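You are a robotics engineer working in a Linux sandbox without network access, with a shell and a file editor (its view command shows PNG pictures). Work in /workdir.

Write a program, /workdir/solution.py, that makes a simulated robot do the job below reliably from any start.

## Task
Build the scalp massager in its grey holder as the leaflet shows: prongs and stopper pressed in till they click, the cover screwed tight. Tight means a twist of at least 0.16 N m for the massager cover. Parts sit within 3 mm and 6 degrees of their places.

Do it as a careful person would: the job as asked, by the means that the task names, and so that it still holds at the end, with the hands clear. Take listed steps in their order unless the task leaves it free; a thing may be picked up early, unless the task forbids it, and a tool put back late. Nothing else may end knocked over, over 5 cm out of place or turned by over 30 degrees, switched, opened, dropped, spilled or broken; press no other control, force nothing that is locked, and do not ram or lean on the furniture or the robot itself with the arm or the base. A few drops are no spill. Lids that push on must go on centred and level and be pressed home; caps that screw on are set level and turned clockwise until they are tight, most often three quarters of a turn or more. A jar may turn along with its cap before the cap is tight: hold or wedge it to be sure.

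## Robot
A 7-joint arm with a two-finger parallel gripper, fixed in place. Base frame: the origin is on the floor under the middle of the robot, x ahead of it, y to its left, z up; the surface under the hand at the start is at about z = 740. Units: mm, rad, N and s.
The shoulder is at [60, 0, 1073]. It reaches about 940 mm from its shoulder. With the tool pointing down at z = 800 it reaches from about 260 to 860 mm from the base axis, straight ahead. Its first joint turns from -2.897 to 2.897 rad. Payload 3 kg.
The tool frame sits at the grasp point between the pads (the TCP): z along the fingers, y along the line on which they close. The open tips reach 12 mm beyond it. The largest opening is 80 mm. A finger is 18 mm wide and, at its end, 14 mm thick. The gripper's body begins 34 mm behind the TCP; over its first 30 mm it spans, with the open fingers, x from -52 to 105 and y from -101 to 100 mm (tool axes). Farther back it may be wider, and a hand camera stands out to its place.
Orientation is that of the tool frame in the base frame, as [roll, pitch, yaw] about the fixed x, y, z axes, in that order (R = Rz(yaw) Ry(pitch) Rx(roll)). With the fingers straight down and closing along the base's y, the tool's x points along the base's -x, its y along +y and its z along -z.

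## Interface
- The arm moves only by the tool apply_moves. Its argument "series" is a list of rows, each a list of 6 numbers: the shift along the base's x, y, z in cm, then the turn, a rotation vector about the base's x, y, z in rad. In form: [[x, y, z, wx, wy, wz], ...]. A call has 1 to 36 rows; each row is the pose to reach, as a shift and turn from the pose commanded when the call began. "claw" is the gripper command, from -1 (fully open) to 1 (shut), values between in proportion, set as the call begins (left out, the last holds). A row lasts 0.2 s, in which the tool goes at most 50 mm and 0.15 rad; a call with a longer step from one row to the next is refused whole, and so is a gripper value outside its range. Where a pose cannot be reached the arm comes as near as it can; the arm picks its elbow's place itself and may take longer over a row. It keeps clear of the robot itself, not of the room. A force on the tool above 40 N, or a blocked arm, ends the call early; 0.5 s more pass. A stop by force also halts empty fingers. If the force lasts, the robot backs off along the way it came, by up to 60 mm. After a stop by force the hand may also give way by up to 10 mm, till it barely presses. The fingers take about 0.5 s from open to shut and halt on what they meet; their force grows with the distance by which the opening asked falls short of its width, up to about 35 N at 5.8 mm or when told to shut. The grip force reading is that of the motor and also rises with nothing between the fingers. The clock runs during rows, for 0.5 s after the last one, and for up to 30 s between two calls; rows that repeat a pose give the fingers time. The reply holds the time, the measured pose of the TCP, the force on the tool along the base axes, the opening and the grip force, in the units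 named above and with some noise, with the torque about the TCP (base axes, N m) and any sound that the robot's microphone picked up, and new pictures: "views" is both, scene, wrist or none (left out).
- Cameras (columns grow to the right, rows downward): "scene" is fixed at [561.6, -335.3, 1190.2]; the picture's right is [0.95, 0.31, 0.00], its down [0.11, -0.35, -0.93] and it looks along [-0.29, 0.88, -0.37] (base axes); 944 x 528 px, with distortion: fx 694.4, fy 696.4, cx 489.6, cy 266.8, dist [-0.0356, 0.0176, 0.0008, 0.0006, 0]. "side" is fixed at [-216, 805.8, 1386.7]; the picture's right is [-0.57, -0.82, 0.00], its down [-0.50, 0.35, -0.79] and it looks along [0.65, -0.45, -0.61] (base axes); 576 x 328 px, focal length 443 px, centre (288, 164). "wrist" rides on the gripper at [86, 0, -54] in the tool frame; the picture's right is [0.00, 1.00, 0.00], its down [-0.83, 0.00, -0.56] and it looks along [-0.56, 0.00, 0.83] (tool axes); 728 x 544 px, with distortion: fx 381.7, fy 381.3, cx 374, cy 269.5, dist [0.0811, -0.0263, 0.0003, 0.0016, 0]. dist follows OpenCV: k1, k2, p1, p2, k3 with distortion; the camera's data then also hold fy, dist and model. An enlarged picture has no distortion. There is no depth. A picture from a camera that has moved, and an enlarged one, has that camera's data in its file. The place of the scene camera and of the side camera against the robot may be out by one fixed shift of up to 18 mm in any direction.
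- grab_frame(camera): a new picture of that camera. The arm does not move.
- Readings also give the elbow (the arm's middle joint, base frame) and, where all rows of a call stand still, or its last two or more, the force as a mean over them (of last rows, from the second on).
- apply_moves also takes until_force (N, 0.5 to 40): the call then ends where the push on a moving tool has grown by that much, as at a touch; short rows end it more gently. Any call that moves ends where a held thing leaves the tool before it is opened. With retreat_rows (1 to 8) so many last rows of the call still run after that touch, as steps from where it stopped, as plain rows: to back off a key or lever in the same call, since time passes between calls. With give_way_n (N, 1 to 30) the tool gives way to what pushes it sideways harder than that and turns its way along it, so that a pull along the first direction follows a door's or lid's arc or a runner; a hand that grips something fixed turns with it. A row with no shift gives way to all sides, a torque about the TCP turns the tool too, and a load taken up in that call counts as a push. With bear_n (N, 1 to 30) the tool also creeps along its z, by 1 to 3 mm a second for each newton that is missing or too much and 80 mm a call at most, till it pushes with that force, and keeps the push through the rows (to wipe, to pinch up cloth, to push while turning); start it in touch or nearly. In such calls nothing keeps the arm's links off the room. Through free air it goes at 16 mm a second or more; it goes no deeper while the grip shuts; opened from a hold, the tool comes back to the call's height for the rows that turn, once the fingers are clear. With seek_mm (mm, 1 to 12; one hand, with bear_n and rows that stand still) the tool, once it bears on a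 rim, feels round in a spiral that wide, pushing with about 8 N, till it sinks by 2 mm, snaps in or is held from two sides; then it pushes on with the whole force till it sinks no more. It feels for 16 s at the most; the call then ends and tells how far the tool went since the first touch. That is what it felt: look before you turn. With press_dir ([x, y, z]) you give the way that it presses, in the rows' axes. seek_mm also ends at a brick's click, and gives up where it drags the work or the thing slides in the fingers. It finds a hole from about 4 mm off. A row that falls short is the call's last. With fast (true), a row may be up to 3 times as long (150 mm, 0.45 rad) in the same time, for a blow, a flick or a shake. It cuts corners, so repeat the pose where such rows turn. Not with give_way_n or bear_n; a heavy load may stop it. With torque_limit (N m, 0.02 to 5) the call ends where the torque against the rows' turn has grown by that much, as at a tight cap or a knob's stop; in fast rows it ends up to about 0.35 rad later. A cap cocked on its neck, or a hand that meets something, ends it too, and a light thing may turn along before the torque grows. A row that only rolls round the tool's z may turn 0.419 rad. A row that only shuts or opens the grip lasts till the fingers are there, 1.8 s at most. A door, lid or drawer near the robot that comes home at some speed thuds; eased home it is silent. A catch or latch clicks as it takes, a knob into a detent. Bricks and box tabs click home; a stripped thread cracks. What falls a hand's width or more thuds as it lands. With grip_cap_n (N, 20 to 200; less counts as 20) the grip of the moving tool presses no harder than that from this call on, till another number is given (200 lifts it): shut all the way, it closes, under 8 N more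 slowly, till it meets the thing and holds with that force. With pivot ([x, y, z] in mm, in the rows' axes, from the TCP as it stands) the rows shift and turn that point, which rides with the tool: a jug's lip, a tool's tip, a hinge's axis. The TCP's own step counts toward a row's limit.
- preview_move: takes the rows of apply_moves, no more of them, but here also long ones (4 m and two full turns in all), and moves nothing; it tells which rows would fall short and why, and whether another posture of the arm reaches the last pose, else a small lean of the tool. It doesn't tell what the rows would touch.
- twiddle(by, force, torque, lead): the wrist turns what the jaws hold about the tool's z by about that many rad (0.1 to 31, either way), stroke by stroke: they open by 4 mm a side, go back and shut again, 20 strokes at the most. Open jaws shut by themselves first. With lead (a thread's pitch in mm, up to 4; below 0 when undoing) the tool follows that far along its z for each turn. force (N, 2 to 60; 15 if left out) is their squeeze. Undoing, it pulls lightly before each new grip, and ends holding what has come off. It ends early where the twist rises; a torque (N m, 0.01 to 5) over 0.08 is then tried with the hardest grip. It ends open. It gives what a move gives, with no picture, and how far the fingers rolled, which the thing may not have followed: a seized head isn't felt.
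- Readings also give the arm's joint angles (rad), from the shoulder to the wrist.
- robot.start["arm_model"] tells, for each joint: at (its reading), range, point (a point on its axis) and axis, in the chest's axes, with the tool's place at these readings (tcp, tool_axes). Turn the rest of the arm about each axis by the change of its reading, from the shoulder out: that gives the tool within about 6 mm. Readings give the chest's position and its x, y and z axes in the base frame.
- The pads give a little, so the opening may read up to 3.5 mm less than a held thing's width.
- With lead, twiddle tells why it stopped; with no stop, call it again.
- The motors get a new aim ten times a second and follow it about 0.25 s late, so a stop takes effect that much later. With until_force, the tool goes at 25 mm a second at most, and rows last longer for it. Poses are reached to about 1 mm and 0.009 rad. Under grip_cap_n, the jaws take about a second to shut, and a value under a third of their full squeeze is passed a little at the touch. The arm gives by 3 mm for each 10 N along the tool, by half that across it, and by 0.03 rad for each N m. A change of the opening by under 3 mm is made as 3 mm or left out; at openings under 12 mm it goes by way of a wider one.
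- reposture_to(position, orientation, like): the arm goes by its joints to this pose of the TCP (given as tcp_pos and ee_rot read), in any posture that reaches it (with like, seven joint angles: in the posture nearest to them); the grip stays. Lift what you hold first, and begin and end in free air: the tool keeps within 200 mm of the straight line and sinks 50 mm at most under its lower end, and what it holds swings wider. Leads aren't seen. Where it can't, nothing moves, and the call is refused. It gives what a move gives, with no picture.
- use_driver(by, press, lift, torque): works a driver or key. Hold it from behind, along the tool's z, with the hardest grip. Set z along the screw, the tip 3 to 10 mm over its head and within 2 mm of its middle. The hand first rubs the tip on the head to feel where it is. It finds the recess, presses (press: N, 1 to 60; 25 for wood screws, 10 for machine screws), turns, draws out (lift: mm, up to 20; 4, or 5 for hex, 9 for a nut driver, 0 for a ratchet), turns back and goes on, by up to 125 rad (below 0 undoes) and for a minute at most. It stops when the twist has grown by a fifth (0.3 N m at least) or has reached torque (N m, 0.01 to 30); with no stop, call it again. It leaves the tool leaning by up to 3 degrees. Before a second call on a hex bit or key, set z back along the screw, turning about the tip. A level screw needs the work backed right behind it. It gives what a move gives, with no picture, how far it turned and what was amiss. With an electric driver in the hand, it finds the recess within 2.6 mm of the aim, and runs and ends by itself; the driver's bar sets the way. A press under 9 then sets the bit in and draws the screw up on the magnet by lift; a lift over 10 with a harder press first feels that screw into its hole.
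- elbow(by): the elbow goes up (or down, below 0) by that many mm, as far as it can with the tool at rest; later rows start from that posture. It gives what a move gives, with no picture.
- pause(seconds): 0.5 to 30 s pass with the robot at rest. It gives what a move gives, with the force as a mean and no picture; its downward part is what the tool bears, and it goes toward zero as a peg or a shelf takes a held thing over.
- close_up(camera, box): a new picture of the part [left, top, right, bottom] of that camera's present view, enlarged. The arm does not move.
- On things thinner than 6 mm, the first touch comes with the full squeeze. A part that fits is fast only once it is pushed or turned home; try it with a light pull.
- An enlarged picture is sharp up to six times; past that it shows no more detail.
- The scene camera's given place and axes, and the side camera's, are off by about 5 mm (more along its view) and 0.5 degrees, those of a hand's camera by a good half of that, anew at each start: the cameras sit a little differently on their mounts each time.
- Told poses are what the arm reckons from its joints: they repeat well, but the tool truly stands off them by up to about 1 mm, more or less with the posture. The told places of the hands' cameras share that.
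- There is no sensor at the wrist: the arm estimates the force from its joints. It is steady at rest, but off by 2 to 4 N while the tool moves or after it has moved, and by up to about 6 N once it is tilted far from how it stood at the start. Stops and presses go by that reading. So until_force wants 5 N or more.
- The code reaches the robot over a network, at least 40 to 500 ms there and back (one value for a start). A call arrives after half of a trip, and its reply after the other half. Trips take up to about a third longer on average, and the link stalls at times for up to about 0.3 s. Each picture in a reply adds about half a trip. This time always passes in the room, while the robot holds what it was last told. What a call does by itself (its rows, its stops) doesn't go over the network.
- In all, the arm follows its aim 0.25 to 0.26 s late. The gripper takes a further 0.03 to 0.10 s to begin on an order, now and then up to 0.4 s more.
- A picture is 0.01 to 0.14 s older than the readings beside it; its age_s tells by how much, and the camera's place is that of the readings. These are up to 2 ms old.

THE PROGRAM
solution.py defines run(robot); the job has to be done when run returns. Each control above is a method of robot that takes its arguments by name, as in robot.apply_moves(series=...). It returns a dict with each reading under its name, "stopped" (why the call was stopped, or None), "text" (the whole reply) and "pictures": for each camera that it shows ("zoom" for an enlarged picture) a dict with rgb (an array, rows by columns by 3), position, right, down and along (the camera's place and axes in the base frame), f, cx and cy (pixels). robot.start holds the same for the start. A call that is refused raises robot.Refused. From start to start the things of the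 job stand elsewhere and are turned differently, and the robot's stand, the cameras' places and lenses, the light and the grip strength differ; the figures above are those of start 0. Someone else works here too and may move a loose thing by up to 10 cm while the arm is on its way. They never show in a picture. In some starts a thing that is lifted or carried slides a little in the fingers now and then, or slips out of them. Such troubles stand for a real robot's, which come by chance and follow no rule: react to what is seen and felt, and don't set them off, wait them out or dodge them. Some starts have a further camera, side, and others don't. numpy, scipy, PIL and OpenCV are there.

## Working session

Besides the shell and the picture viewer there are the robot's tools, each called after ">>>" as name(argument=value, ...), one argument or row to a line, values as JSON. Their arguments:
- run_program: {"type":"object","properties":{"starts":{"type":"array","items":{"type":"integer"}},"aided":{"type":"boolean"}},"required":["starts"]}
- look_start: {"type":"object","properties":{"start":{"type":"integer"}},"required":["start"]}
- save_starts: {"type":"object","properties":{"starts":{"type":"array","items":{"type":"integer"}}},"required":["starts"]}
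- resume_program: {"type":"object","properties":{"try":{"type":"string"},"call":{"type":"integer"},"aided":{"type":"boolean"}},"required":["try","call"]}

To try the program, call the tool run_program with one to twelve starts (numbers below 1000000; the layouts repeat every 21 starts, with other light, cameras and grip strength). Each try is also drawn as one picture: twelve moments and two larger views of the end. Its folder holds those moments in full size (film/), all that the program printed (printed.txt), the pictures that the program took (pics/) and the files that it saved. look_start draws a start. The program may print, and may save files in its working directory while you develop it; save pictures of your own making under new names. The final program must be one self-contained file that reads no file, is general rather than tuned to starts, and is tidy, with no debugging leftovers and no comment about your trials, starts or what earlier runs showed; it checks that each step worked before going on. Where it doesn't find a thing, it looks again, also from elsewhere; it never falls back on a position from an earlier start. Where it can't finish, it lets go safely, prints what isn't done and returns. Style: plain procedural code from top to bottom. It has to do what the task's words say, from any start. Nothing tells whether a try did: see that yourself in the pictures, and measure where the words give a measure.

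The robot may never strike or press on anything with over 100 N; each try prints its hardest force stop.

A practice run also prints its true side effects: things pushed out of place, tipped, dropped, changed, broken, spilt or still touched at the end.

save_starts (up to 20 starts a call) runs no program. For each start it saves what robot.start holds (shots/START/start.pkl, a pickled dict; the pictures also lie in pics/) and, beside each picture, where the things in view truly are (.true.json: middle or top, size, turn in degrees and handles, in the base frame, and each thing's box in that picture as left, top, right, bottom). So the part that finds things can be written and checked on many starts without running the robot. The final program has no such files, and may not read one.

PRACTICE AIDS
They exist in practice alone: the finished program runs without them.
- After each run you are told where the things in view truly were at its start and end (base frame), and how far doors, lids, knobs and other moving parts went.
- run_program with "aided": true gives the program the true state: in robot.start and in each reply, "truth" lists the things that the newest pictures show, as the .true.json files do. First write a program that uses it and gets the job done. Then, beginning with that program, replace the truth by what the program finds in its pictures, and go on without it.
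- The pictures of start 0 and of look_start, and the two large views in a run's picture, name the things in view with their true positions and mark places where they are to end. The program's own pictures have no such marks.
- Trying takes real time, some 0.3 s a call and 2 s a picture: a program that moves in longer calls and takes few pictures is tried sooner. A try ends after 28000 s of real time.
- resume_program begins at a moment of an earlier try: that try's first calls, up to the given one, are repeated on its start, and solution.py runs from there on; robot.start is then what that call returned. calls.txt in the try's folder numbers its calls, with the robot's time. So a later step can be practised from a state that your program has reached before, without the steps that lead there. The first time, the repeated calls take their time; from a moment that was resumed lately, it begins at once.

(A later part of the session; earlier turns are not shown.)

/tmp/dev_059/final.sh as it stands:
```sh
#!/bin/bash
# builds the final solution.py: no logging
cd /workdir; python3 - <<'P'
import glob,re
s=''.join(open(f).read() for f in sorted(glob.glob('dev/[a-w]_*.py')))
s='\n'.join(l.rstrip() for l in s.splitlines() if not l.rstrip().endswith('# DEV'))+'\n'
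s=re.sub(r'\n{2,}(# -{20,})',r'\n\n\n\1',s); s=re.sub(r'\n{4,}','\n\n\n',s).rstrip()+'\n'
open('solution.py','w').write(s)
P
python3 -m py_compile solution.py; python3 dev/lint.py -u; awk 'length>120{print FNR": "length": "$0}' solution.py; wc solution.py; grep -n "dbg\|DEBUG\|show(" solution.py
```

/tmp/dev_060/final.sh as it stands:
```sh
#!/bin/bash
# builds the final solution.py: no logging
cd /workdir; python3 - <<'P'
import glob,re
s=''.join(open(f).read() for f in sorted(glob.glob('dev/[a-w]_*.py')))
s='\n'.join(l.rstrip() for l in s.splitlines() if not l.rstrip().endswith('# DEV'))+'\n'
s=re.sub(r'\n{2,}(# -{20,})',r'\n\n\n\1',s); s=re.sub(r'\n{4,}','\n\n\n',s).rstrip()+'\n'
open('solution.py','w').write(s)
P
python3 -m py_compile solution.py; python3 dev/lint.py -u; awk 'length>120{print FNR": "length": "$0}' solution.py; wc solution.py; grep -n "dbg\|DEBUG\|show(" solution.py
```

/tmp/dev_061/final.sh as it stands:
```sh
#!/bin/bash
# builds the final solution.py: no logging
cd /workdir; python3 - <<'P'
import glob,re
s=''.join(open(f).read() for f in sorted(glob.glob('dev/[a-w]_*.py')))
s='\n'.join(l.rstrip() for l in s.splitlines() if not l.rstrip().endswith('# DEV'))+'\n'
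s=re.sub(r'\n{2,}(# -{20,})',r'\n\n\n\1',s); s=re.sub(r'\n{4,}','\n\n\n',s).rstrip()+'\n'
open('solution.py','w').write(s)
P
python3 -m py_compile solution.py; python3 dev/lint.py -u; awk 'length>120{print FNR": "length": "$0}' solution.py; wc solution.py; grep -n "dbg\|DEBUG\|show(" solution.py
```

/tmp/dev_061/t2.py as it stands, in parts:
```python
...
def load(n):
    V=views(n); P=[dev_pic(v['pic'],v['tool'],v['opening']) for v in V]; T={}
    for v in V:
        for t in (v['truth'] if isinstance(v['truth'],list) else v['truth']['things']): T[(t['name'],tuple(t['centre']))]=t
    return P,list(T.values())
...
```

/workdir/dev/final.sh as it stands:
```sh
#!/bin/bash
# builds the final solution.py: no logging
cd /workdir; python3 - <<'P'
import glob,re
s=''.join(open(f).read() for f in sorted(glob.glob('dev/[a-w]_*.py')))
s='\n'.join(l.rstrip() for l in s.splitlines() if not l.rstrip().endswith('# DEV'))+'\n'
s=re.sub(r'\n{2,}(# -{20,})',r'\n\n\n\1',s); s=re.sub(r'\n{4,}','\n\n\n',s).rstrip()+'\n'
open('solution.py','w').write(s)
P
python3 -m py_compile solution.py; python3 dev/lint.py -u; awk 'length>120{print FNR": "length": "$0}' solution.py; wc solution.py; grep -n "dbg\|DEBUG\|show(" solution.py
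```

```bash
cd /workdir; for s in 311 313 300; do echo == $s; grep -n -B2 -A2 "STOP" runs/061_start$s/trace.txt | grep -v "try \|refit head" | cut -c1-190; done; echo; grep -h "posture off" runs/061*/trace.txt | cut -c1-150; grep -h "nearer\|shove\|aside cover\|aside tank" runs/061_start{264,285,306}/trace.txt | cut -c1-100
```

```text
== 311
32-[130 p27]    SOUND ['heard: snap']
33:[130 p27]    STOP stopped in row 18: the force on the tool passed its limit at 40 N (the [ 2. -0.  1.] op 0.0 [557. 446. 818.]
34-[130 p27]   pressed 22 left 0.2
35-[139 p29]   hover prong [697.2, 419.0, 747.0] lean 83.1 yaw -124.8 -> [696.8, 419.2, 747.0] lean 83.1 yaw -126.4 0.95
== 313
65-[206 p38]    SOUND ['heard: snap']
66:[206 p38]    STOP stopped in row 16: the force on the tool passed its limit at 40 N (the [1. 0. 1.] op 0.0 [453. 600. 818.]
67-[206 p38]   pressed 22 left -0.4
68-[211 p39] shove [363.0, 665.1, 747.0] lean 83.1 yaw 55.9 False 4 5.3 [-57. -36.   0.] => [312.1, 633.3, 747.0] lean 83.1 yaw 55.9
== 300
43-[128 p30]   held [369.4, 752.5, 747.0] lean 83.1 yaw 78.4 -> [369.1, 748.1, 746.9] lean 83.1 yaw 81.5 0.88
44-[129 p30] move aside prong [366.3, 753.5, 747.0] lean 83.1 yaw 66.4 (1, -14) 3 27 5.5
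45:[131 p30]    STOP the held thing left the tool; the commanded pose is now the measured o [ 1.  0. -0.] op 0.0 [258. 698. 800.]
46-[131 p30] TROUBLE place_prong the arm was stopped on its way: the held thing left the tool
47-[136 p31]   refit plate [417.4, 586.5, 784.0] lean 0.0 yaw 134.7 -> [417.5, 586.9, 783.7] lean 0.0 yaw 134.6 0.95
--
173-[530 p79]   refit stopper [418.2, 586.8, 865.2] lean 0.0 yaw 14.5 -> [417.6, 586.1, 861.9] lean 0.0 yaw 14.5 1.0
174-[534 p79]    SOUND ['heard: snap']
175:[534 p79]    STOP stopped in row 22: the force on the tool passed its limit at 40 N (the [ 0. -1.  0.] op 0.0 [418. 587. 887.]
176-[534 p79]   pressed 22 left -0.7

[306 p55]    posture off [-0.28 -0.    0.28  0.   -0.   -0.    0.01] [ 1.16  0.    0.02  2.34 -0.08  0.21 -3.08]
[307 p55]    posture off [-0.18 -0.    0.18 -0.    0.    0.    0.  ] [ 1.08 -0.04  0.14  2.38 -0.08  0.21 -3.08]
[203 p36]    posture off [-0.21 -0.    0.21  0.    0.01 -0.01 -0.01] [ 1.13 -0.04 -0.01  2.42  0.    0.17 -3.14]
[204 p36]    posture off [-0.21 -0.    0.21  0.    0.01 -0.   -0.  ] [ 1.13 -0.04 -0.01  2.42  0.    0.17 -3.14]
[7 p1]    posture off [-0.21 -0.    0.21  0.   -0.04 -0.    0.03] [ 0.43  0.07 -0.04  2.2   0.01  0.28 -3.14]
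[8 p1]    posture off [-0.21 -0.    0.21  0.   -0.04 -0.01  0.02] [ 0.43  0.07 -0.04  2.2   0.01  0.28 -3.14]
[9 p1]    posture off [ 0.15 -0.   -0.15  0.    0.02  0.   -0.01] [-0.2   0.07  0.11  2.21 -0.02  0.28 -3.13]
[2 p-1]    posture off [-0.16  0.    0.16 -0.   -0.01 -0.    0.  ] [1.29 0.01 0.42 2.03 0.43 1.01 1.62]
[30 p11] shove [616.7, 579.8, 747.0] lean 83.1 yaw -161.5 False 1 23.1 [-31.  28.   0.] => [593.4, 5
[397 p62] nearer cover [-42. -42.   0.]
[29 p11] shove [616.6, 579.1, 747.0] lean 83.1 yaw -160.9 False 1 23.1 [-31.  27.   0.] => [593.2, 5
[46 p13] nearer cover [-49. -49.   0.]
[385 p60] move aside cover [688.6, 479.9, 739.6] lean 0.0 yaw -0.8 0 5 65 0.9
[26 p10] shove [616.4, 579.6, 747.0] lean 83.1 yaw -161.2 False 1 23.2 [-31.  27.   0.] => [593.0, 5
```

```bash
cd /workdir; dev/final.sh; grep -n -i "run [0-9]\|start [0-9]\|layout\|trial\|open(\|pickle\|truth" solution.py; sed -n 1,40p solution.py; grep -n "def loosen" -A36 solution.py; grep -n "def build_roofs" -A18 solution.py
```

```text
unused globals ['run']
 2143 12406 96169 solution.py
"""Build the scalp massager in its holder: plate, five prongs, tank, cover, stopper.

The wrist camera finds every thing by fitting the outline of its shape to the pictures. Each step is planned
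against a height map of the table, and checked by a picture, by touch or by its click before the next one.
Lengths are in mm, and poses are 4 x 4 matrices in the base frame.
"""
import itertools
from contextlib import suppress
from functools import cache

import cv2
import numpy as np
from scipy.ndimage import binary_erosion, map_coordinates
from scipy.spatial.transform import Rotation

TABLE = 740.0
UP = np.array([0.0, 0.0, 1.0])

arm = {}     # the robot, its model and its latest readings
world = {}   # what the pictures have shown so far


class Trouble(Exception):
    """A step did not go as planned; it may be tried again after a new look."""


# ---------------------------------------------------------------- poses

def pose(position=(0, 0, 0), axes=np.eye(3)):
    result = np.eye(4)
    result[:3, :3], result[:3, 3] = axes, position
    return result


def turn(axis, degrees):
    return pose(axes=cv2.Rodrigues(np.radians(degrees) * np.eye(3)['xyz'.index(axis)])[0])


def flat(x, y, z, yaw=0.0):
    return pose((x, y, z)) @ turn('z', yaw)
1623:def loosen(parts):
1624-    """Get one of these parts into the open, or else make room round them. Tells whether anything could be done."""
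1625-    cost, part, plan = plan_loosening(parts)
1626-    if cost > HARD:
1627-        in_the_way = [thing for thing in loose('tank', 'cover', 'plate') if hinders(thing, parts, cost)]
1628-        aside = cheapest(in_the_way, plan_grasp)
1629-        cost, part, plan = aside if aside[1] else (cost, part, plan)
1630-    if plan is None:
1631-        return False
1632-    if 'by tip' in plan:
1633-        shove(part, plan)
1634-    elif pick_up(part, plan):
1635-        park()
1636-    return True
1637-
1638-
1639-def fetch(kind, seat):
1640-    """Take a loose part of this kind in such a way that it can go to its seat."""
1641-    for _ in range(8):
1642-        review()
1643-        _, part, plan = cheapest(loose(kind), lambda each: plan_grasp(each, seat))
1644-        if plan and pick_up(part, plan):
1645-            return
1646-        if plan is None and not loosen(loose(kind)):
1647-            break
1648-    for part in loose(kind):   # it may have been seen wrongly
1649-        distrust(part)
1650-    raise Trouble(f'the {kind} cannot be taken where it lies')
1651-
1652-
1653-def plan_into_bore(prong):
1654-    """The fingers fit into the holder's bore only in its very middle, and barely open."""
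1655-    middle = apply(known('holder')[0]['place'], (0, 0, 6.5))
1656-    tools = [reaching(middle, bearing(prong['place'][:3, 2]) + yaw) for yaw in (0, 180)]
1657-    build_roofs(but=[prong, known('holder')[0]])
1658-    routes = [[viewpoint(tool, 75), raised(tool, 75), tool] for tool in tools]
1659-    plan = choose([{'route': route, 'opening': 16, 'cost': 0} for route in routes])
684:def build_roofs(but=()):
685-    """Height maps of everything except these things, grown by each of the margins; the wider ones allow for eaves."""
686-    heights = world['clutter'].copy()
687-    for thing in known():
688-        if not any(thing is other for other in but):
689-            points = apply(thing['place'], skin(thing['kind']))
690-            np.maximum.at(heights, cells(points, 1), points[:, 2].astype(np.float32))
691-    roofs, grown = [], 0
692-    for margin in MARGINS:
693-        if margin >= 5:
694-            heights = np.maximum(heights, world['eaves'])
695-        heights = cv2.dilate(heights, round_kernel(round(margin) - grown))
696-        grown = round(margin)
697-        roofs.append(heights + np.float32(margin))
698-    world['roofs'] = np.dstack(roofs)
699-
700-
701-def margins_kept(points):
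702-    """For each of a stack of point sets, how many of the margins all its points keep."""
```

```bash
cd /workdir; cp solution.py /tmp/sol_062.py; cp solution.py dev/sol_062.txt; rm -rf /tmp/dev_062; cp -r dev /tmp/dev_062
```

```text
(no output)
```

>>> run_program(
  starts=[1000,1001,1002,1003,1004,1005,1006,1007,1008,1009,1010,1011],
)

```text
start 1000: the program ran to its end; ended at 946 s after 535 calls; force stops 0; side effects: none; picture: runs/062_start1000/film.png
truly, at the start (base frame, mm): prong plate middle [567.0, -394.0, 747.0], turned -123.0 degrees; oil tank middle [665.0, -497.0, 776.0], turned -101.0 degrees; roller prong middle [484.0, -627.0, 746.0], turned -96.0 degrees; roller prong middle [423.0, -656.0, 746.0], turned 153.0 degrees; roller prong middle [537.0, -499.0, 746.0], turned 146.0 degrees; roller prong middle [353.0, -513.0, 746.0], turned 22.0 degrees; roller prong middle [515.0, -495.0, 746.0], turned -76.0 degrees; massager cover middle [511.0, -755.0, 774.0], turned 115.0 degrees; filler stopper middle [346.0, -594.0, 783.0], turned 45.0 degrees
truly, at the end (base frame, mm): prong plate middle [552.0, -594.0, 791.0], turned -137.0 degrees; oil tank middle [551.0, -595.0, 825.0], turned -163.0 degrees; roller prong middle [529.0, -593.0, 781.0], turned 175.0 degrees; roller prong middle [551.0, -617.0, 781.0], turned -135.0 degrees; roller prong middle [552.0, -594.0, 781.0], turned -156.0 degrees; roller prong middle [575.0, -595.0, 781.0], turned 4.0 degrees; massager cover middle [552.0, -594.0, 823.0], turned 54.0 degrees; filler stopper middle [551.0, -595.0, 864.0], turned 102.0 degrees; prong block middle [407.0, -534.0, 760.0], turned -135.0 degrees; massager leaflet middle [786.0, -753.0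, 873.0], turned -141.0 degrees; address label middle [805.0, -275.0, 815.0], turned -135.0 degrees
place prong: there is no clear way for the arm
place prong: the prong has slipped out of the fingers
The massager is built.

start 1001: the program ran to its end; ended at 973 s after 510 calls; force stops 0; side effects: none; picture: runs/062_start1001/film.png
truly, at the start (base frame, mm): prong plate middle [269.0, 626.0, 747.0], turned 157.0 degrees; oil tank middle [549.0, 690.0, 776.0], turned -134.0 degrees; roller prong middle [608.0, 411.0, 746.0], turned -142.0 degrees; roller prong middle [508.0, 286.0, 746.0], turned -110.0 degrees; roller prong middle [423.0, 604.0, 746.0], turned -126.0 degrees; roller prong middle [613.0, 611.0, 746.0], turned 134.0 degrees; roller prong middle [349.0, 526.0, 746.0], turned -44.0 degrees; massager cover middle [688.0, 442.0, 774.0], turned -41.0 degrees; filler stopper middle [539.0, 346.0, 783.0], turned 133.0 degrees; prong block middle [481.0, 407.0, 760.0], turned -47.0 degrees
truly, at the end (base frame, mm): prong plate middle [524.0, 552.0, 791.0], turned 134.0 degrees; oil tank middle [524.0, 553.0, 825.0], turned -150.0 degrees; roller prong middle [524.0, 529.0, 781.0], turned -55.0 degrees; roller prong middle [547.0, 552.0, 781.0], turned 136.0 degrees; roller prong middle [501.0, 553.0, 781.0], turned 107.0 degrees; roller prong middle [524.0, 575.0, 781.0], turned -121.0 degrees; roller prong middle [524.0, 552.0, 781.0], turned -91.0 degrees; massager cover middle [524.0, 552.0, 823.0], turned -71.0 degrees; filler stopper middle [524.0, 553.0, 864.0], turned -121.0 degrees; prong block middle [481.0, 407.0, 760.0], turned -47.0 degrees; massager leaflet middle [698.0, 767.0, 873.0], turned -48.0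 degrees; address label middle [204.0, 805.0, 815.0], turned -45.0 degrees
truly, parts that move: pink mailer right inner wall turns from 90 (shut) to 0 (open) degrees: 0 at the start, 0 to 0 on the way, 0 at the end; pink mailer right wall top turns from 90 (shut) to 0 (open) degrees: 0 at the start, 0 to 0 on the way, 0 at the end; pink mailer right outer wall turns from 90 (shut) to 0 (open) degrees: -0 at the start, -0 to -0 on the way, -0 at the end
The massager is built.

start 1002: the program ran to its end; ended at 1118 s after 525 calls; force stops 0; side effects: none; picture: runs/062_start1002/film.png
truly, at the start (base frame, mm): prong plate middle [694.0, 476.0, 747.0], turned -32.0 degrees; oil tank middle [866.0, 398.0, 776.0], turned 139.0 degrees; roller prong middle [681.0, 180.0, 746.0], turned 134.0 degrees; roller prong middle [725.0, 196.0, 746.0], turned -8.0 degrees; roller prong middle [593.0, 328.0, 746.0], turned 88.0 degrees; roller prong middle [448.0, 191.0, 746.0], turned -77.0 degrees; roller prong middle [383.0, 307.0, 746.0], turned -123.0 degrees; massager cover middle [546.0, 221.0, 774.0], turned -120.0 degrees; filler stopper middle [455.0, 313.0, 783.0], turned 45.0 degrees; prong block middle [515.0, 373.0, 760.0], turned -135.0 degrees
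truly, at the end (base frame, mm): prong plate middle [658.0, 290.0, 791.0], turned -137.0 degrees; oil tank middle [657.0, 290.0, 825.0], turned 3.0 degrees; roller prong middle [657.0, 267.0, 781.0], turned 166.0 degrees; roller prong middle [681.0, 290.0, 781.0], turned -26.0 degrees; roller prong middle [635.0, 291.0, 781.0], turned -93.0 degrees; roller prong middle [659.0, 313.0, 781.0], turned -107.0 degrees; roller prong middle [658.0, 290.0, 781.0], turned -105.0 degrees; massager cover middle [658.0, 290.0, 823.0], turned -32.0 degrees; filler stopper middle [657.0, 290.0, 864.0], turned 64.0 degrees; prong block middle [514.0, 372.0, 760.0], turned -135.0 degrees; massager leaflet middle [888.0, 136.0, 873.0], turned -127.0 degrees; address label middle [911.0, 610.0, 815.0], turned -135.0 degrees
truly, parts that move: pink mailer right inner wall turns from 90 (shut) to 0 (open) degrees: 0 at the start, 0 to 0 on the way, 0 at the end; pink mailer right wall top turns from 90 (shut) to 0 (open) degrees: 0 at the start, 0 to 0 on the way, 0 at the end
clear holder: the arm was stopped on its way: the held thing left the tool
The massager is built.

start 1003: the program ran to its end; ended at 959 s after 539 calls; force stops 0; side effects: none; picture: runs/062_start1003/film.png
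truly, at the start (base frame, mm): prong plate middle [79.0, 505.0, 747.0], turned 159.0 degrees; oil tank middle [193.0, 617.0, 776.0], turned 180.0 degrees; roller prong middle [488.0, 333.0, 745.0], turned -53.0 degrees; roller prong middle [520.0, 491.0, 746.0], turned 49.0 degrees; roller prong middle [407.0, 360.0, 746.0], turned -172.0 degrees; roller prong middle [192.0, 402.0, 746.0], turned -3.0 degrees; roller prong middle [247.0, 688.0, 746.0], turned -27.0 degrees; massager cover middle [534.0, 594.0, 774.0], turned -53.0 degrees; filler stopper middle [475.0, 415.0, 783.0], turned 180.0 degrees; prong block middle [390.0, 415.0, 760.0], turned 0.0 degrees
truly, at the end (base frame, mm): prong plate middle [331.0, 561.0, 791.0], turned -1.0 degrees; oil tank middle [332.0, 561.0, 825.0], turned 163.0 degrees; roller prong middle [347.0, 544.0, 781.0], turned -3.0 degrees; roller prong middle [314.0, 545.0, 781.0], turned 20.0 degrees; roller prong middle [348.0, 577.0, 781.0], turned -109.0 degrees; roller prong middle [331.0, 561.0, 781.0], turned -44.0 degrees; roller prong middle [315.0, 577.0, 781.0], turned -1.0 degrees; massager cover middle [331.0, 561.0, 823.0], turned -67.0 degrees; filler stopper middle [332.0, 561.0, 864.0], turned -170.0 degrees; prong block middle [390.0, 415.0, 760.0], turned 0.0 degrees; massager leaflet middle [309.0, 851.0, 873.0], turned 6.0 degrees; address label middle [-75.0, 513.0, 815.0], turned 0.0 degrees
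truly, parts that move: pink mailer right inner wall turns from 90 (shut) to 0 (open) degrees: 0 at the start, 0 to 0 on the way, 0 at the end; pink mailer right wall top turns from 90 (shut) to 0 (open) degrees: 0 at the start, 0 to 0 on the way, 0 at the end; pink mailer right outer wall turns from 90 (shut) to 0 (open) degrees: -0 at the start, -0 to -0 on the way, -0 at the end; pink mailer right front ear turns from 90 (shut) to 0 (open) degrees: -0 at the start, -0 to -0 on the way, -0 at the end
place plate: the plate has slipped out of the fingers
place plate: the plate does not go into its place
The massager is built.

start 1004: the program ran to its end; ended at 1123 s after 513 calls; force stops 0; side effects: none; picture: runs/062_start1004/film.png
truly, at the start (base frame, mm): prong plate middle [375.0, 437.0, 747.0], turned -126.0 degrees; oil tank middle [436.0, 604.0, 776.0], turned 61.0 degrees; roller prong middle [443.0, 401.0, 746.0], turned -128.0 degrees; roller prong middle [558.0, 295.0, 746.0], turned 3.0 degrees; roller prong middle [702.0, 426.0, 746.0], turned -11.0 degrees; roller prong middle [565.0, 613.0, 746.0], turned 43.0 degrees; roller prong middle [466.0, 243.0, 746.0], turned -82.0 degrees; massager cover middle [649.0, 328.0, 774.0], turned -110.0 degrees; filler stopper middle [554.0, 244.0, 783.0], turned 135.0 degrees; prong block middle [494.0, 303.0, 760.0], turned -45.0 degrees
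truly, at the end (base frame, mm): prong plate middle [558.0, 446.0, 791.0], turned -47.0 degrees; oil tank middle [558.0, 446.0, 825.0], turned 30.0 degrees; roller prong middle [581.0, 445.0, 781.0], turned -164.0 degrees; roller prong middle [558.0, 469.0, 781.0], turned -59.0 degrees; roller prong middle [535.0, 447.0, 781.0], turned -43.0 degrees; roller prong middle [557.0, 423.0, 781.0], turned -83.0 degrees; roller prong middle [558.0, 446.0, 781.0], turned -125.0 degrees; massager cover middle [558.0, 446.0, 823.0], turned -95.0 degrees; filler stopper middle [558.0, 446.0, 864.0], turned -150.0 degrees; prong block middle [494.0, 303.0, 760.0], turned -45.0 degrees; massager leaflet middle [748.0, 655.0, 873.0], turned -38.0 degrees; address label middle [239.0, 699.0, 815.0], turned -45.0 degrees
truly, parts that move: pink mailer right inner wall turns from 90 (shut) to 0 (open) degrees: 0 at the start, 0 to 0 on the way, 0 at the end; pink mailer right wall top turns from 90 (shut) to 0 (open) degrees: 0 at the start, 0 to 0 on the way, 0 at the end; pink mailer right front ear turns from 90 (shut) to 0 (open) degrees: -0 at the start, -0 to -0 on the way, -0 at the end; pink mailer right outer wall turns from 90 (shut) to 0 (open) degrees: -0 at the start, -0 to -0 on the way, -0 at the end
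The massager is built.

start 1005: the program ran to its end; ended at 949 s after 464 calls; force stops 0; side effects: none; picture: runs/062_start1005/film.png
truly, at the start (base frame, mm): prong plate middle [130.0, 516.0, 747.0], turned 30.0 degrees; oil tank middle [339.0, 713.0, 776.0], turned -103.0 degrees; roller prong middle [243.0, 682.0, 746.0], turned -20.0 degrees; roller prong middle [252.0, 479.0, 746.0], turned -106.0 degrees; roller prong middle [319.0, 477.0, 746.0], turned -28.0 degrees; roller prong middle [468.0, 712.0, 746.0], turned 94.0 degrees; roller prong middle [336.0, 412.0, 746.0], turned -141.0 degrees; massager cover middle [479.0, 629.0, 774.0], turned -154.0 degrees; filler stopper middle [530.0, 474.0, 783.0], turned 172.0 degrees; address label middle [-25.0, 563.0, 815.0], turned 0.0 degrees; label feeder middle [-25.0, 606.0, 777.0], turned 0.0 degrees; balm tin middle [-45.0, 455.0, 750.0], turned 0.0 degrees; pink mailer right inner wall middle [-137.0, 539.0, 741.0], turned to 0.0 degrees (shut 90.0, open 0.0); pink mailer right wall top middle [-169.0, 539.0, 741.0], turned to 0.0 degrees (shut 90.0, open 0.0); pink mailer right outer wall middle [-202.0, 539.0, 741.0], turned to -0.0 degrees (shut 90.0, open 0.0); pink mailer right back ear middle [-209.0, 626.0, 741.0], turned to 0.0 degrees (shut 90.0, open 0.0)
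truly, at the end (base frame, mm): prong plate middle [381.0, 610.0, 791.0], turned 179.0 degrees; oil tank middle [381.0, 610.0, 825.0], turned 136.0 degrees; roller prong middle [398.0, 626.0, 781.0], turned -79.0 degrees; roller prong middle [381.0, 610.0, 781.0], turned -51.0 degrees; roller prong middle [364.0, 594.0, 781.0], turned -150.0 degrees; roller prong middle [365.0, 627.0, 781.0], turned -46.0 degrees; roller prong middle [397.0, 593.0, 781.0], turned -12.0 degrees; massager cover middle [381.0, 610.0, 823.0], turned -67.0 degrees; filler stopper middle [381.0, 610.0, 864.0], turned -177.0 degrees; prong block middle [445.0, 485.0, 760.0], turned -8.0 degrees; massager leaflet middle [369.0, 905.0, 873.0], turned -10.0 degrees; address label middle [-25.0, 563.0, 815.0], turned 0.0 degrees
truly, parts that move: pink mailer right inner wall turns from 90 (shut) to 0 (open) degrees: 0 at the start, 0 to 0 on the way, 0 at the end; pink mailer right wall top turns from 90 (shut) to 0 (open) degrees: 0 at the start, 0 to 0 on the way, 0 at the end; pink mailer right outer wall turns from 90 (shut) to 0 (open) degrees: -0 at the start, -0 to -0 on the way, -0 at the end; pink mailer right back ear turns from 90 (shut) to 0 (open) degrees: 0 at the start, 0 to 0 on the way, 0 at the end; pink mailer right lid wing turns from 90 (shut) to 0 (open) degrees: 0 at the start, 0 to 0 on the way, 0 at the end
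place prong: the arm was stopped on its way: the held thing left the tool
The massager is built.

start 1006: the program ran to its end; ended at 1024 s after 564 calls; force stops 0; side effects: none; picture: runs/062_start1006/film.png
truly, at the start (base frame, mm): prong plate middle [190.0, 713.0, 747.0], turned -55.0 degrees; oil tank middle [407.0, 749.0, 776.0], turned -121.0 degrees; roller prong middle [715.0, 564.0, 745.0], turned -101.0 degrees; roller prong middle [455.0, 365.0, 746.0], turned -88.0 degrees; roller prong middle [357.0, 658.0, 746.0], turned -60.0 degrees; roller prong middle [497.0, 494.0, 746.0], turned -60.0 degrees; roller prong middle [383.0, 579.0, 747.0], turned -52.0 degrees; massager cover middle [578.0, 574.0, 774.0], turned 69.0 degrees; filler stopper middle [405.0, 425.0, 783.0], turned 135.0 degrees; prong block middle [344.0, 485.0, 760.0], turned -45.0 degrees
truly, at the end (base frame, mm): prong plate middle [453.0, 623.0, 791.0], turned 134.0 degrees; oil tank middle [453.0, 623.0, 825.0], turned -136.0 degrees; roller prong middle [453.0, 600.0, 781.0], turned 161.0 degrees; roller prong middle [453.0, 623.0, 781.0], turned -47.0 degrees; roller prong middle [430.0, 623.0, 781.0], turned -105.0 degrees; roller prong middle [453.0, 646.0, 781.0], turned -76.0 degrees; roller prong middle [476.0, 623.0, 781.0], turned 171.0 degrees; massager cover middle [453.0, 623.0, 823.0], turned 83.0 degrees; filler stopper middle [453.0, 623.0, 864.0], turned -147.0 degrees; prong block middle [344.0, 485.0, 760.0], turned -45.0 degrees; massager leaflet middle [653.0, 829.0, 873.0], turned -44.0 degrees; address label middle [133.0, 875.0, 815.0], turned -45.0 degrees
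truly, parts that move: pink mailer right inner wall turns from 90 (shut) to 0 (open) degrees: 0 at the start, 0 to 0 on the way, 0 at the end; pink mailer right wall top turns from 90 (shut) to 0 (open) degrees: 0 at the start, 0 to 0 on the way, 0 at the end; pink mailer right outer wall turns from 90 (shut) to 0 (open) degrees: -0 at the start, -0 to -0 on the way, -0 at the end; pink mailer right front ear turns from 90 (shut) to 0 (open) degrees: -0 at the start, -0 to -0 on the way, -0 at the end
place prong: the prong has slipped out of the fingers
place cover: the cover has slipped out of the fingers
place cover: the cover is no longer where it was
The massager is built.

start 1007: the program ran to its end; ended at 1084 s after 519 calls; force stops 0; side effects: none; picture: runs/062_start1007/film.png
truly, at the start (base frame, mm): prong plate middle [229.0, 645.0, 747.0], turned -147.0 degrees; oil tank middle [297.0, 816.0, 776.0], turned -73.0 degrees; roller prong middle [484.0, 415.0, 746.0], turned -22.0 degrees; roller prong middle [430.0, 573.0, 752.0], turned 43.0 degrees; roller prong middle [462.0, 689.0, 746.0], turned 72.0 degrees; roller prong middle [432.0, 365.0, 746.0], turned 29.0 degrees; roller prong middle [261.0, 486.0, 746.0], turned -83.0 degrees; massager cover middle [565.0, 516.0, 774.0], turned -31.0 degrees; filler stopper middle [425.0, 442.0, 783.0], turned 141.0 degrees; prong block middle [358.0, 495.0, 760.0], turned -39.0 degrees
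truly, at the end (base frame, mm): prong plate middle [417.0, 587.0, 791.0], turned 133.0 degrees; oil tank middle [417.0, 587.0, 825.0], turned -102.0 degrees; roller prong middle [416.0, 564.0, 781.0], turned -76.0 degrees; roller prong middle [440.0, 586.0, 781.0], turned -73.0 degrees; roller prong middle [417.0, 587.0, 781.0], turned -74.0 degrees; roller prong middle [394.0, 588.0, 781.0], turned -20.0 degrees; massager cover middle [417.0, 587.0, 823.0], turned -30.0 degrees; filler stopper middle [417.0, 587.0, 864.0], turned -160.0 degrees; prong block middle [358.0, 494.0, 760.0], turned -39.0 degrees; massager leaflet middle [546.0, 832.0, 873.0], turned -40.0 degrees; address label middle [98.0, 840.0, 815.0], turned -45.0 degrees
truly, parts that move: pink mailer right inner wall turns from 90 (shut) to 0 (open) degrees: 0 at the start, 0 to 0 on the way, 0 at the end; pink mailer right wall top turns from 90 (shut) to 0 (open) degrees: 0 at the start, 0 to 0 on the way, 0 at the end; pink mailer right outer wall turns from 90 (shut) to 0 (open) degrees: -0 at the start, -0 to -0 on the way, -0 at the end; pink mailer right front ear turns from 90 (shut) to 0 (open) degrees: -0 at the start, -0 to -0 on the way, -0 at the end; pink mailer right lid wing turns from 90 (shut) to 0 (open) degrees: 0 at the start, 0 to 0 on the way, 0 at the end
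place plate: the prong is no longer where it was
The massager is built.

start 1008: the program ran to its end; ended at 906 s after 444 calls; force stops 0; side effects: none; picture: runs/062_start1008/film.png
truly, at the start (base frame, mm): prong plate middle [197.0, 477.0, 747.0], turned -25.0 degrees; oil tank middle [415.0, 595.0, 776.0], turned -129.0 degrees; roller prong middle [481.0, 244.0, 746.0], turned -164.0 degrees; roller prong middle [245.0, 628.0, 746.0], turned -127.0 degrees; roller prong middle [302.0, 525.0, 746.0], turned 178.0 degrees; roller prong middle [434.0, 380.0, 750.0], turned -23.0 degrees; roller prong middle [511.0, 472.0, 746.0], turned -23.0 degrees; massager cover middle [566.0, 388.0, 774.0], turned 173.0 degrees; filler stopper middle [412.0, 258.0, 783.0], turned 132.0 degrees; balm tin middle [7.0, 636.0, 750.0], turned -45.0 degrees; address label middle [98.0, 699.0, 815.0], turned -45.0 degrees; label feeder middle [128.0, 729.0, 777.0], turned -45.0 degrees; prong block middle [355.0, 321.0, 760.0], turned -48.0 degrees; pink mailer right inner wall middle [1.0, 760.0, 741.0], turned to 0.0 degrees (shut 90.0, open 0.0); pink mailer right front ear middle [-111.0, 750.0, 741.0], turned to -0.0 degrees (shut 90.0, open 0.0); pink mailer right wall top middle [-22.0, 783.0, 741.0], turned to 0.0 degrees (shut 90.0, open 0.0)
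truly, at the end (base frame, mm): prong plate middle [418.0, 446.0, 791.0], turned -46.0 degrees; oil tank middle [418.0, 447.0, 825.0], turned 171.0 degrees; roller prong middle [418.0, 446.0, 781.0], turned -35.0 degrees; roller prong middle [417.0, 423.0, 781.0], turned -68.0 degrees; roller prong middle [395.0, 446.0, 781.0], turned -179.0 degrees; roller prong middle [441.0, 446.0, 781.0], turned 31.0 degrees; roller prong middle [418.0, 469.0, 781.0], turned -104.0 degrees; massager cover middle [418.0, 446.0, 823.0], turned -174.0 degrees; filler stopper middle [418.0, 447.0, 864.0], turned -170.0 degrees; prong block middle [355.0, 321.0, 760.0], turned -48.0 degrees; massager leaflet middle [561.0, 702.0, 873.0], turned -53.0 degrees; address label middle [98.0, 699.0, 815.0], turned -45.0 degrees
truly, parts that move: pink mailer right inner wall turns from 90 (shut) to 0 (open) degrees: 0 at the start, 0 to 0 on the way, 0 at the end; pink mailer right front ear turns from 90 (shut) to 0 (open) degrees: -0 at the start, -0 to -0 on the way, -0 at the end; pink mailer right wall top turns from 90 (shut) to 0 (open) degrees: 0 at the start, 0 to 0 on the way, 0 at the end; pink mailer right outer wall turns from 90 (shut) to 0 (open) degrees: -0 at the start, -0 to -0 on the way, -0 at the end; pink mailer right back ear turns from 90 (shut) to 0 (open) degrees: 0 at the start, 0 to 0 on the way, 0 at the end
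The massager is built.

start 1009: the program ran to its end; ended at 1176 s after 553 calls; force stops 0; side effects: none; picture: runs/062_start1009/film.png
truly, at the start (base frame, mm): prong plate middle [786.0, 187.0, 747.0], turned 93.0 degrees; oil tank middle [918.0, 177.0, 776.0], turned 79.0 degrees; roller prong middle [803.0, -24.0, 752.0], turned 9.0 degrees; roller prong middle [849.0, 47.0, 747.0], turned 151.0 degrees; roller prong middle [620.0, -98.0, 746.0], turned -34.0 degrees; roller prong middle [882.0, -126.0, 746.0], turned 167.0 degrees; roller prong middle [724.0, 7.0, 746.0], turned 155.0 degrees; massager cover middle [757.0, -164.0, 774.0], turned -168.0 degrees; filler stopper middle [665.0, -175.0, 783.0], turned 90.0 degrees; prong block middle [665.0, -90.0, 760.0], turned -90.0 degrees
truly, at the end (base frame, mm): prong plate middle [811.0, -30.0, 791.0], turned 89.0 degrees; oil tank middle [811.0, -30.0, 825.0], turned 65.0 degrees; roller prong middle [795.0, -14.0, 781.0], turned 173.0 degrees; roller prong middle [827.0, -14.0, 781.0], turned -101.0 degrees; roller prong middle [794.0, -46.0, 781.0], turned -117.0 degrees; roller prong middle [827.0, -47.0, 781.0], turned 150.0 degrees; massager cover middle [811.0, -30.0, 823.0], turned -140.0 degrees; filler stopper middle [811.0, -30.0, 864.0], turned -180.0 degrees; prong block middle [664.0, -89.0, 760.0], turned -91.0 degrees; massager leaflet middle [1092.0, 54.0, 873.0], turned -94.0 degrees; address label middle [763.0, 375.0, 815.0], turned -90.0 degrees
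truly, parts that move: pink mailer right inner wall turns from 90 (shut) to 0 (open) degrees: 0 at the start, 0 to 0 on the way, 0 at the end; pink mailer right wall top turns from 90 (shut) to 0 (open) degrees: 0 at the start, 0 to 0 on the way, 0 at the end; pink mailer right outer wall turns from 90 (shut) to 0 (open) degrees: -0 at the start, -0 to -0 on the way, -0 at the end
place prong: the prong is no longer where it was
The massager is built.

start 1010: the program ran to its end; ended at 976 s after 483 calls; force stops 1, the hardest at 53 N; side effects: none; picture: runs/062_start1010/film.png
truly, at the start (base frame, mm): prong plate middle [31.0, 570.0, 747.0], turned 2.0 degrees; oil tank middle [321.0, 763.0, 776.0], turned -161.0 degrees; roller prong middle [414.0, 528.0, 746.0], turned 68.0 degrees; roller prong middle [224.0, 767.0, 746.0], turned 118.0 degrees; roller prong middle [95.0, 456.0, 746.0], turned -168.0 degrees; roller prong middle [402.0, 473.0, 746.0], turned -39.0 degrees; roller prong middle [152.0, 753.0, 746.0], turned 9.0 degrees; massager cover middle [398.0, 616.0, 774.0], turned 9.0 degrees; filler stopper middle [364.0, 525.0, 783.0], turned -179.0 degrees; prong block middle [279.0, 523.0, 760.0], turned 1.0 degrees
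truly, at the end (base frame, mm): prong plate middle [230.0, 661.0, 791.0], turned -1.0 degrees; oil tank middle [229.0, 661.0, 825.0], turned 107.0 degrees; roller prong middle [230.0, 661.0, 781.0], turned -67.0 degrees; roller prong middle [214.0, 677.0, 781.0], turned -33.0 degrees; roller prong middle [246.0, 677.0, 781.0], turned -97.0 degrees; roller prong middle [246.0, 644.0, 781.0], turned -59.0 degrees; roller prong middle [213.0, 645.0, 781.0], turned -135.0 degrees; massager cover middle [230.0, 661.0, 823.0], turned 23.0 degrees; filler stopper middle [229.0, 661.0, 864.0], turned -135.0 degrees; prong block middle [279.0, 523.0, 760.0], turned 1.0 degrees; massager leaflet middle [160.0, 931.0, 873.0], turned 4.0 degrees; address label middle [-175.0, 613.0, 815.0], turned 0.0 degrees
truly, parts that move: pink mailer right inner wall turns from 90 (shut) to 0 (open) degrees: 0 at the start, 0 to 0 on the way, 0 at the end; pink mailer right wall top turns from 90 (shut) to 0 (open) degrees: 0 at the start, 0 to 0 on the way, 0 at the end; pink mailer right outer wall turns from 90 (shut) to 0 (open) degrees: -0 at the start, -0 to -0 on the way, -0 at the end
The massager is built.

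start 1011: the program ran to its end; ended at 926 s after 490 calls; force stops 0; side effects: none; picture: runs/062_start1011/film.png
truly, at the start (base frame, mm): prong plate middle [106.0, 657.0, 747.0], turned -80.0 degrees; oil tank middle [300.0, 718.0, 776.0], turned -150.0 degrees; roller prong middle [582.0, 523.0, 746.0], turned 106.0 degrees; roller prong middle [231.0, 623.0, 746.0], turned -137.0 degrees; roller prong middle [502.0, 583.0, 746.0], turned 16.0 degrees; roller prong middle [472.0, 600.0, 746.0], turned 67.0 degrees; roller prong middle [367.0, 296.0, 746.0], turned -29.0 degrees; massager cover middle [431.0, 496.0, 774.0], turned 152.0 degrees; filler stopper middle [385.0, 383.0, 783.0], turned 133.0 degrees
truly, at the end (base frame, mm): prong plate middle [346.0, 588.0, 791.0], turned -47.0 degrees; oil tank middle [346.0, 588.0, 825.0], turned 118.0 degrees; roller prong middle [323.0, 588.0, 781.0], turned -28.0 degrees; roller prong middle [345.0, 564.0, 781.0], turned -92.0 degrees; roller prong middle [369.0, 587.0, 781.0], turned -26.0 degrees; roller prong middle [347.0, 611.0, 781.0], turned -105.0 degrees; roller prong middle [346.0, 588.0, 781.0], turned -6.0 degrees; massager cover middle [346.0, 588.0, 823.0], turned 166.0 degrees; filler stopper middle [346.0, 588.0, 864.0], turned -139.0 degrees; prong block middle [326.0, 445.0, 760.0], turned -47.0 degrees; massager leaflet middle [452.0, 863.0, 873.0], turned -46.0 degrees; address label middle [27.0, 840.0, 815.0], turned -45.0 degrees
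truly, parts that move: pink mailer right inner wall turns from 90 (shut) to 0 (open) degrees: 0 at the start, 0 to 0 on the way, 0 at the end; pink mailer right wall top turns from 90 (shut) to 0 (open) degrees: 0 at the start, 0 to 0 on the way, 0 at the end; pink mailer right outer wall turns from 90 (shut) to 0 (open) degrees: -0 at the start, -0 to -0 on the way, -0 at the end; pink mailer right front ear turns from 90 (shut) to 0 (open) degrees: -0 at the start, -0 to -0 on the way, -0 at the end
place prong: the prong cannot be brought to its place as it is held
The massager is built.
```

```bash
cd /workdir; cmp solution.py /tmp/sol_062.py && echo same
python3 - <<'P'
import cv2,numpy as np,glob,os,json
def pink(im):
    b,g,r=[im[...,k].astype(int) for k in range(3)]
    return (r>g+35)&(b>g+3)
rows=[]
for s in range(1000,1012):
    f=sorted(glob.glob(f'runs/062_start{s}/pics/*_wrist.png'),key=lambda x:int(os.path.basename(x).split('_')[0]))
    # the last close picture that shows prong heads
    best=None
    for x in f[::-1][:22]:
        im=cv2.imread(x); m=pink(im).astype(np.uint8)
        z=json.load(open(x[:-4]+'.json'))['position'][2]
        if z<980 and m[60:420,150:600].sum()>3500: best=x; break
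    im=cv2.imread(best or f[-1])[0:460,130:620]; im=cv2.resize(im,(320,300)); cv2.putText(im,str(s),(5,22),0,0.7,(0,255,255),2); rows.append(im)
cv2.imwrite('/tmp/m.png',np.vstack([np.hstack(rows[k:k+4]) for k in (0,4,8)]))
P
grep -v "apply_moves$\|reposture_to$" runs/062_start1010/calls.txt | head; cat runs/062_start1010/printed.txt
```

```text
same
The massager is built.
```

View /tmp/m.png

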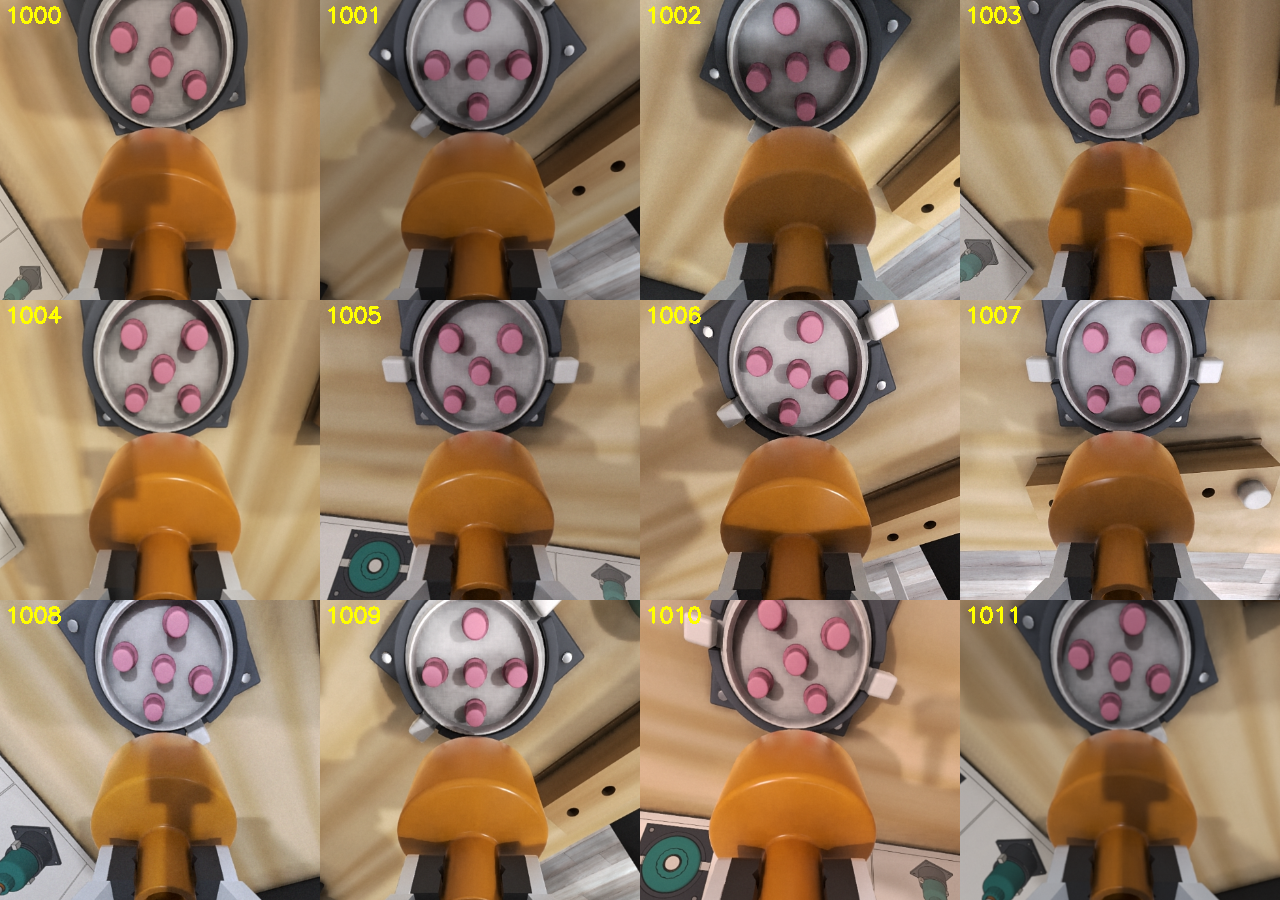

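View /workdir/runs/062_start1010/film.png

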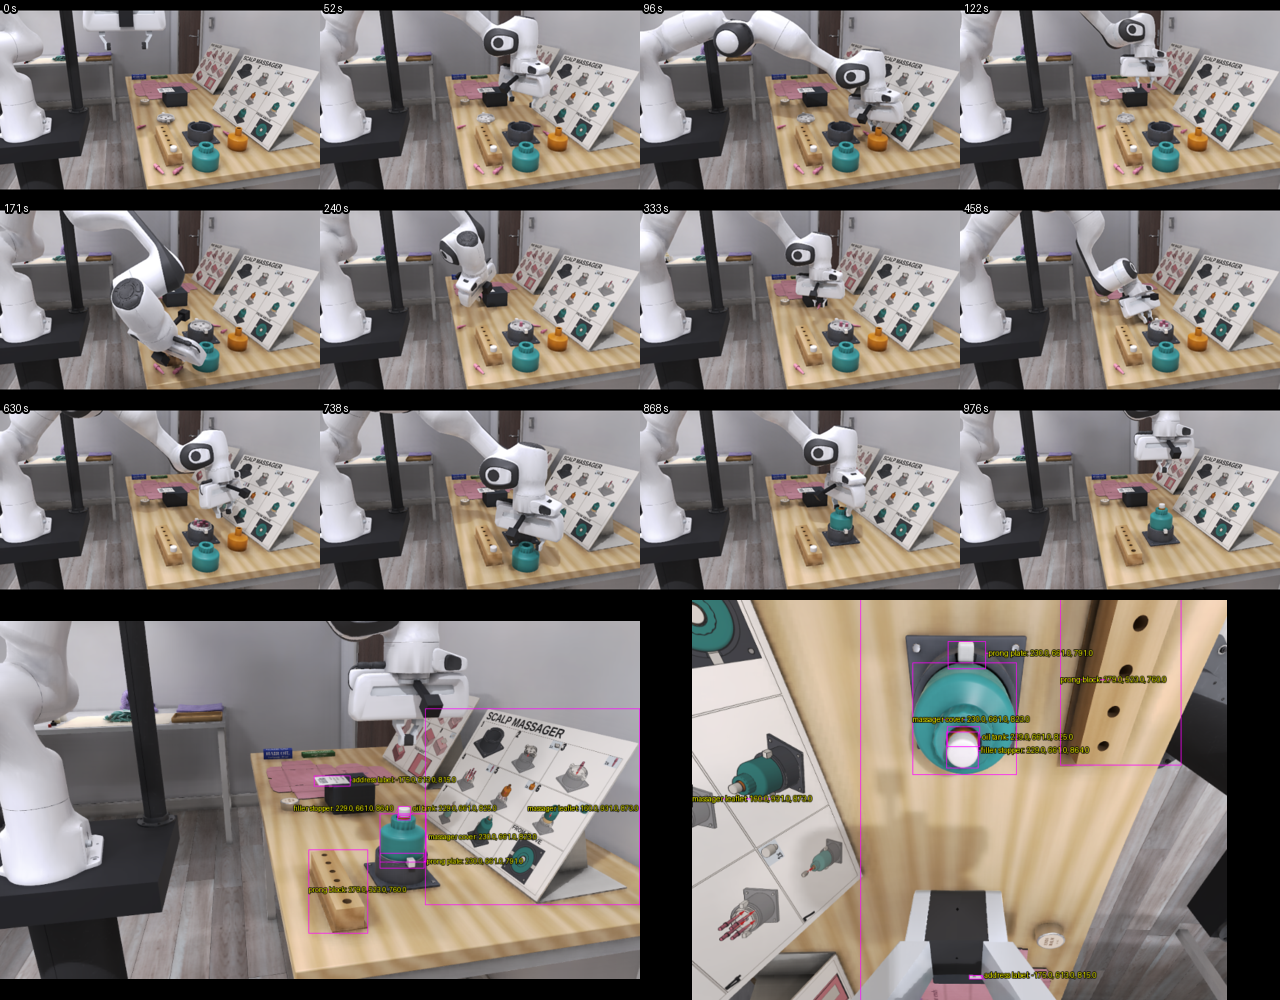

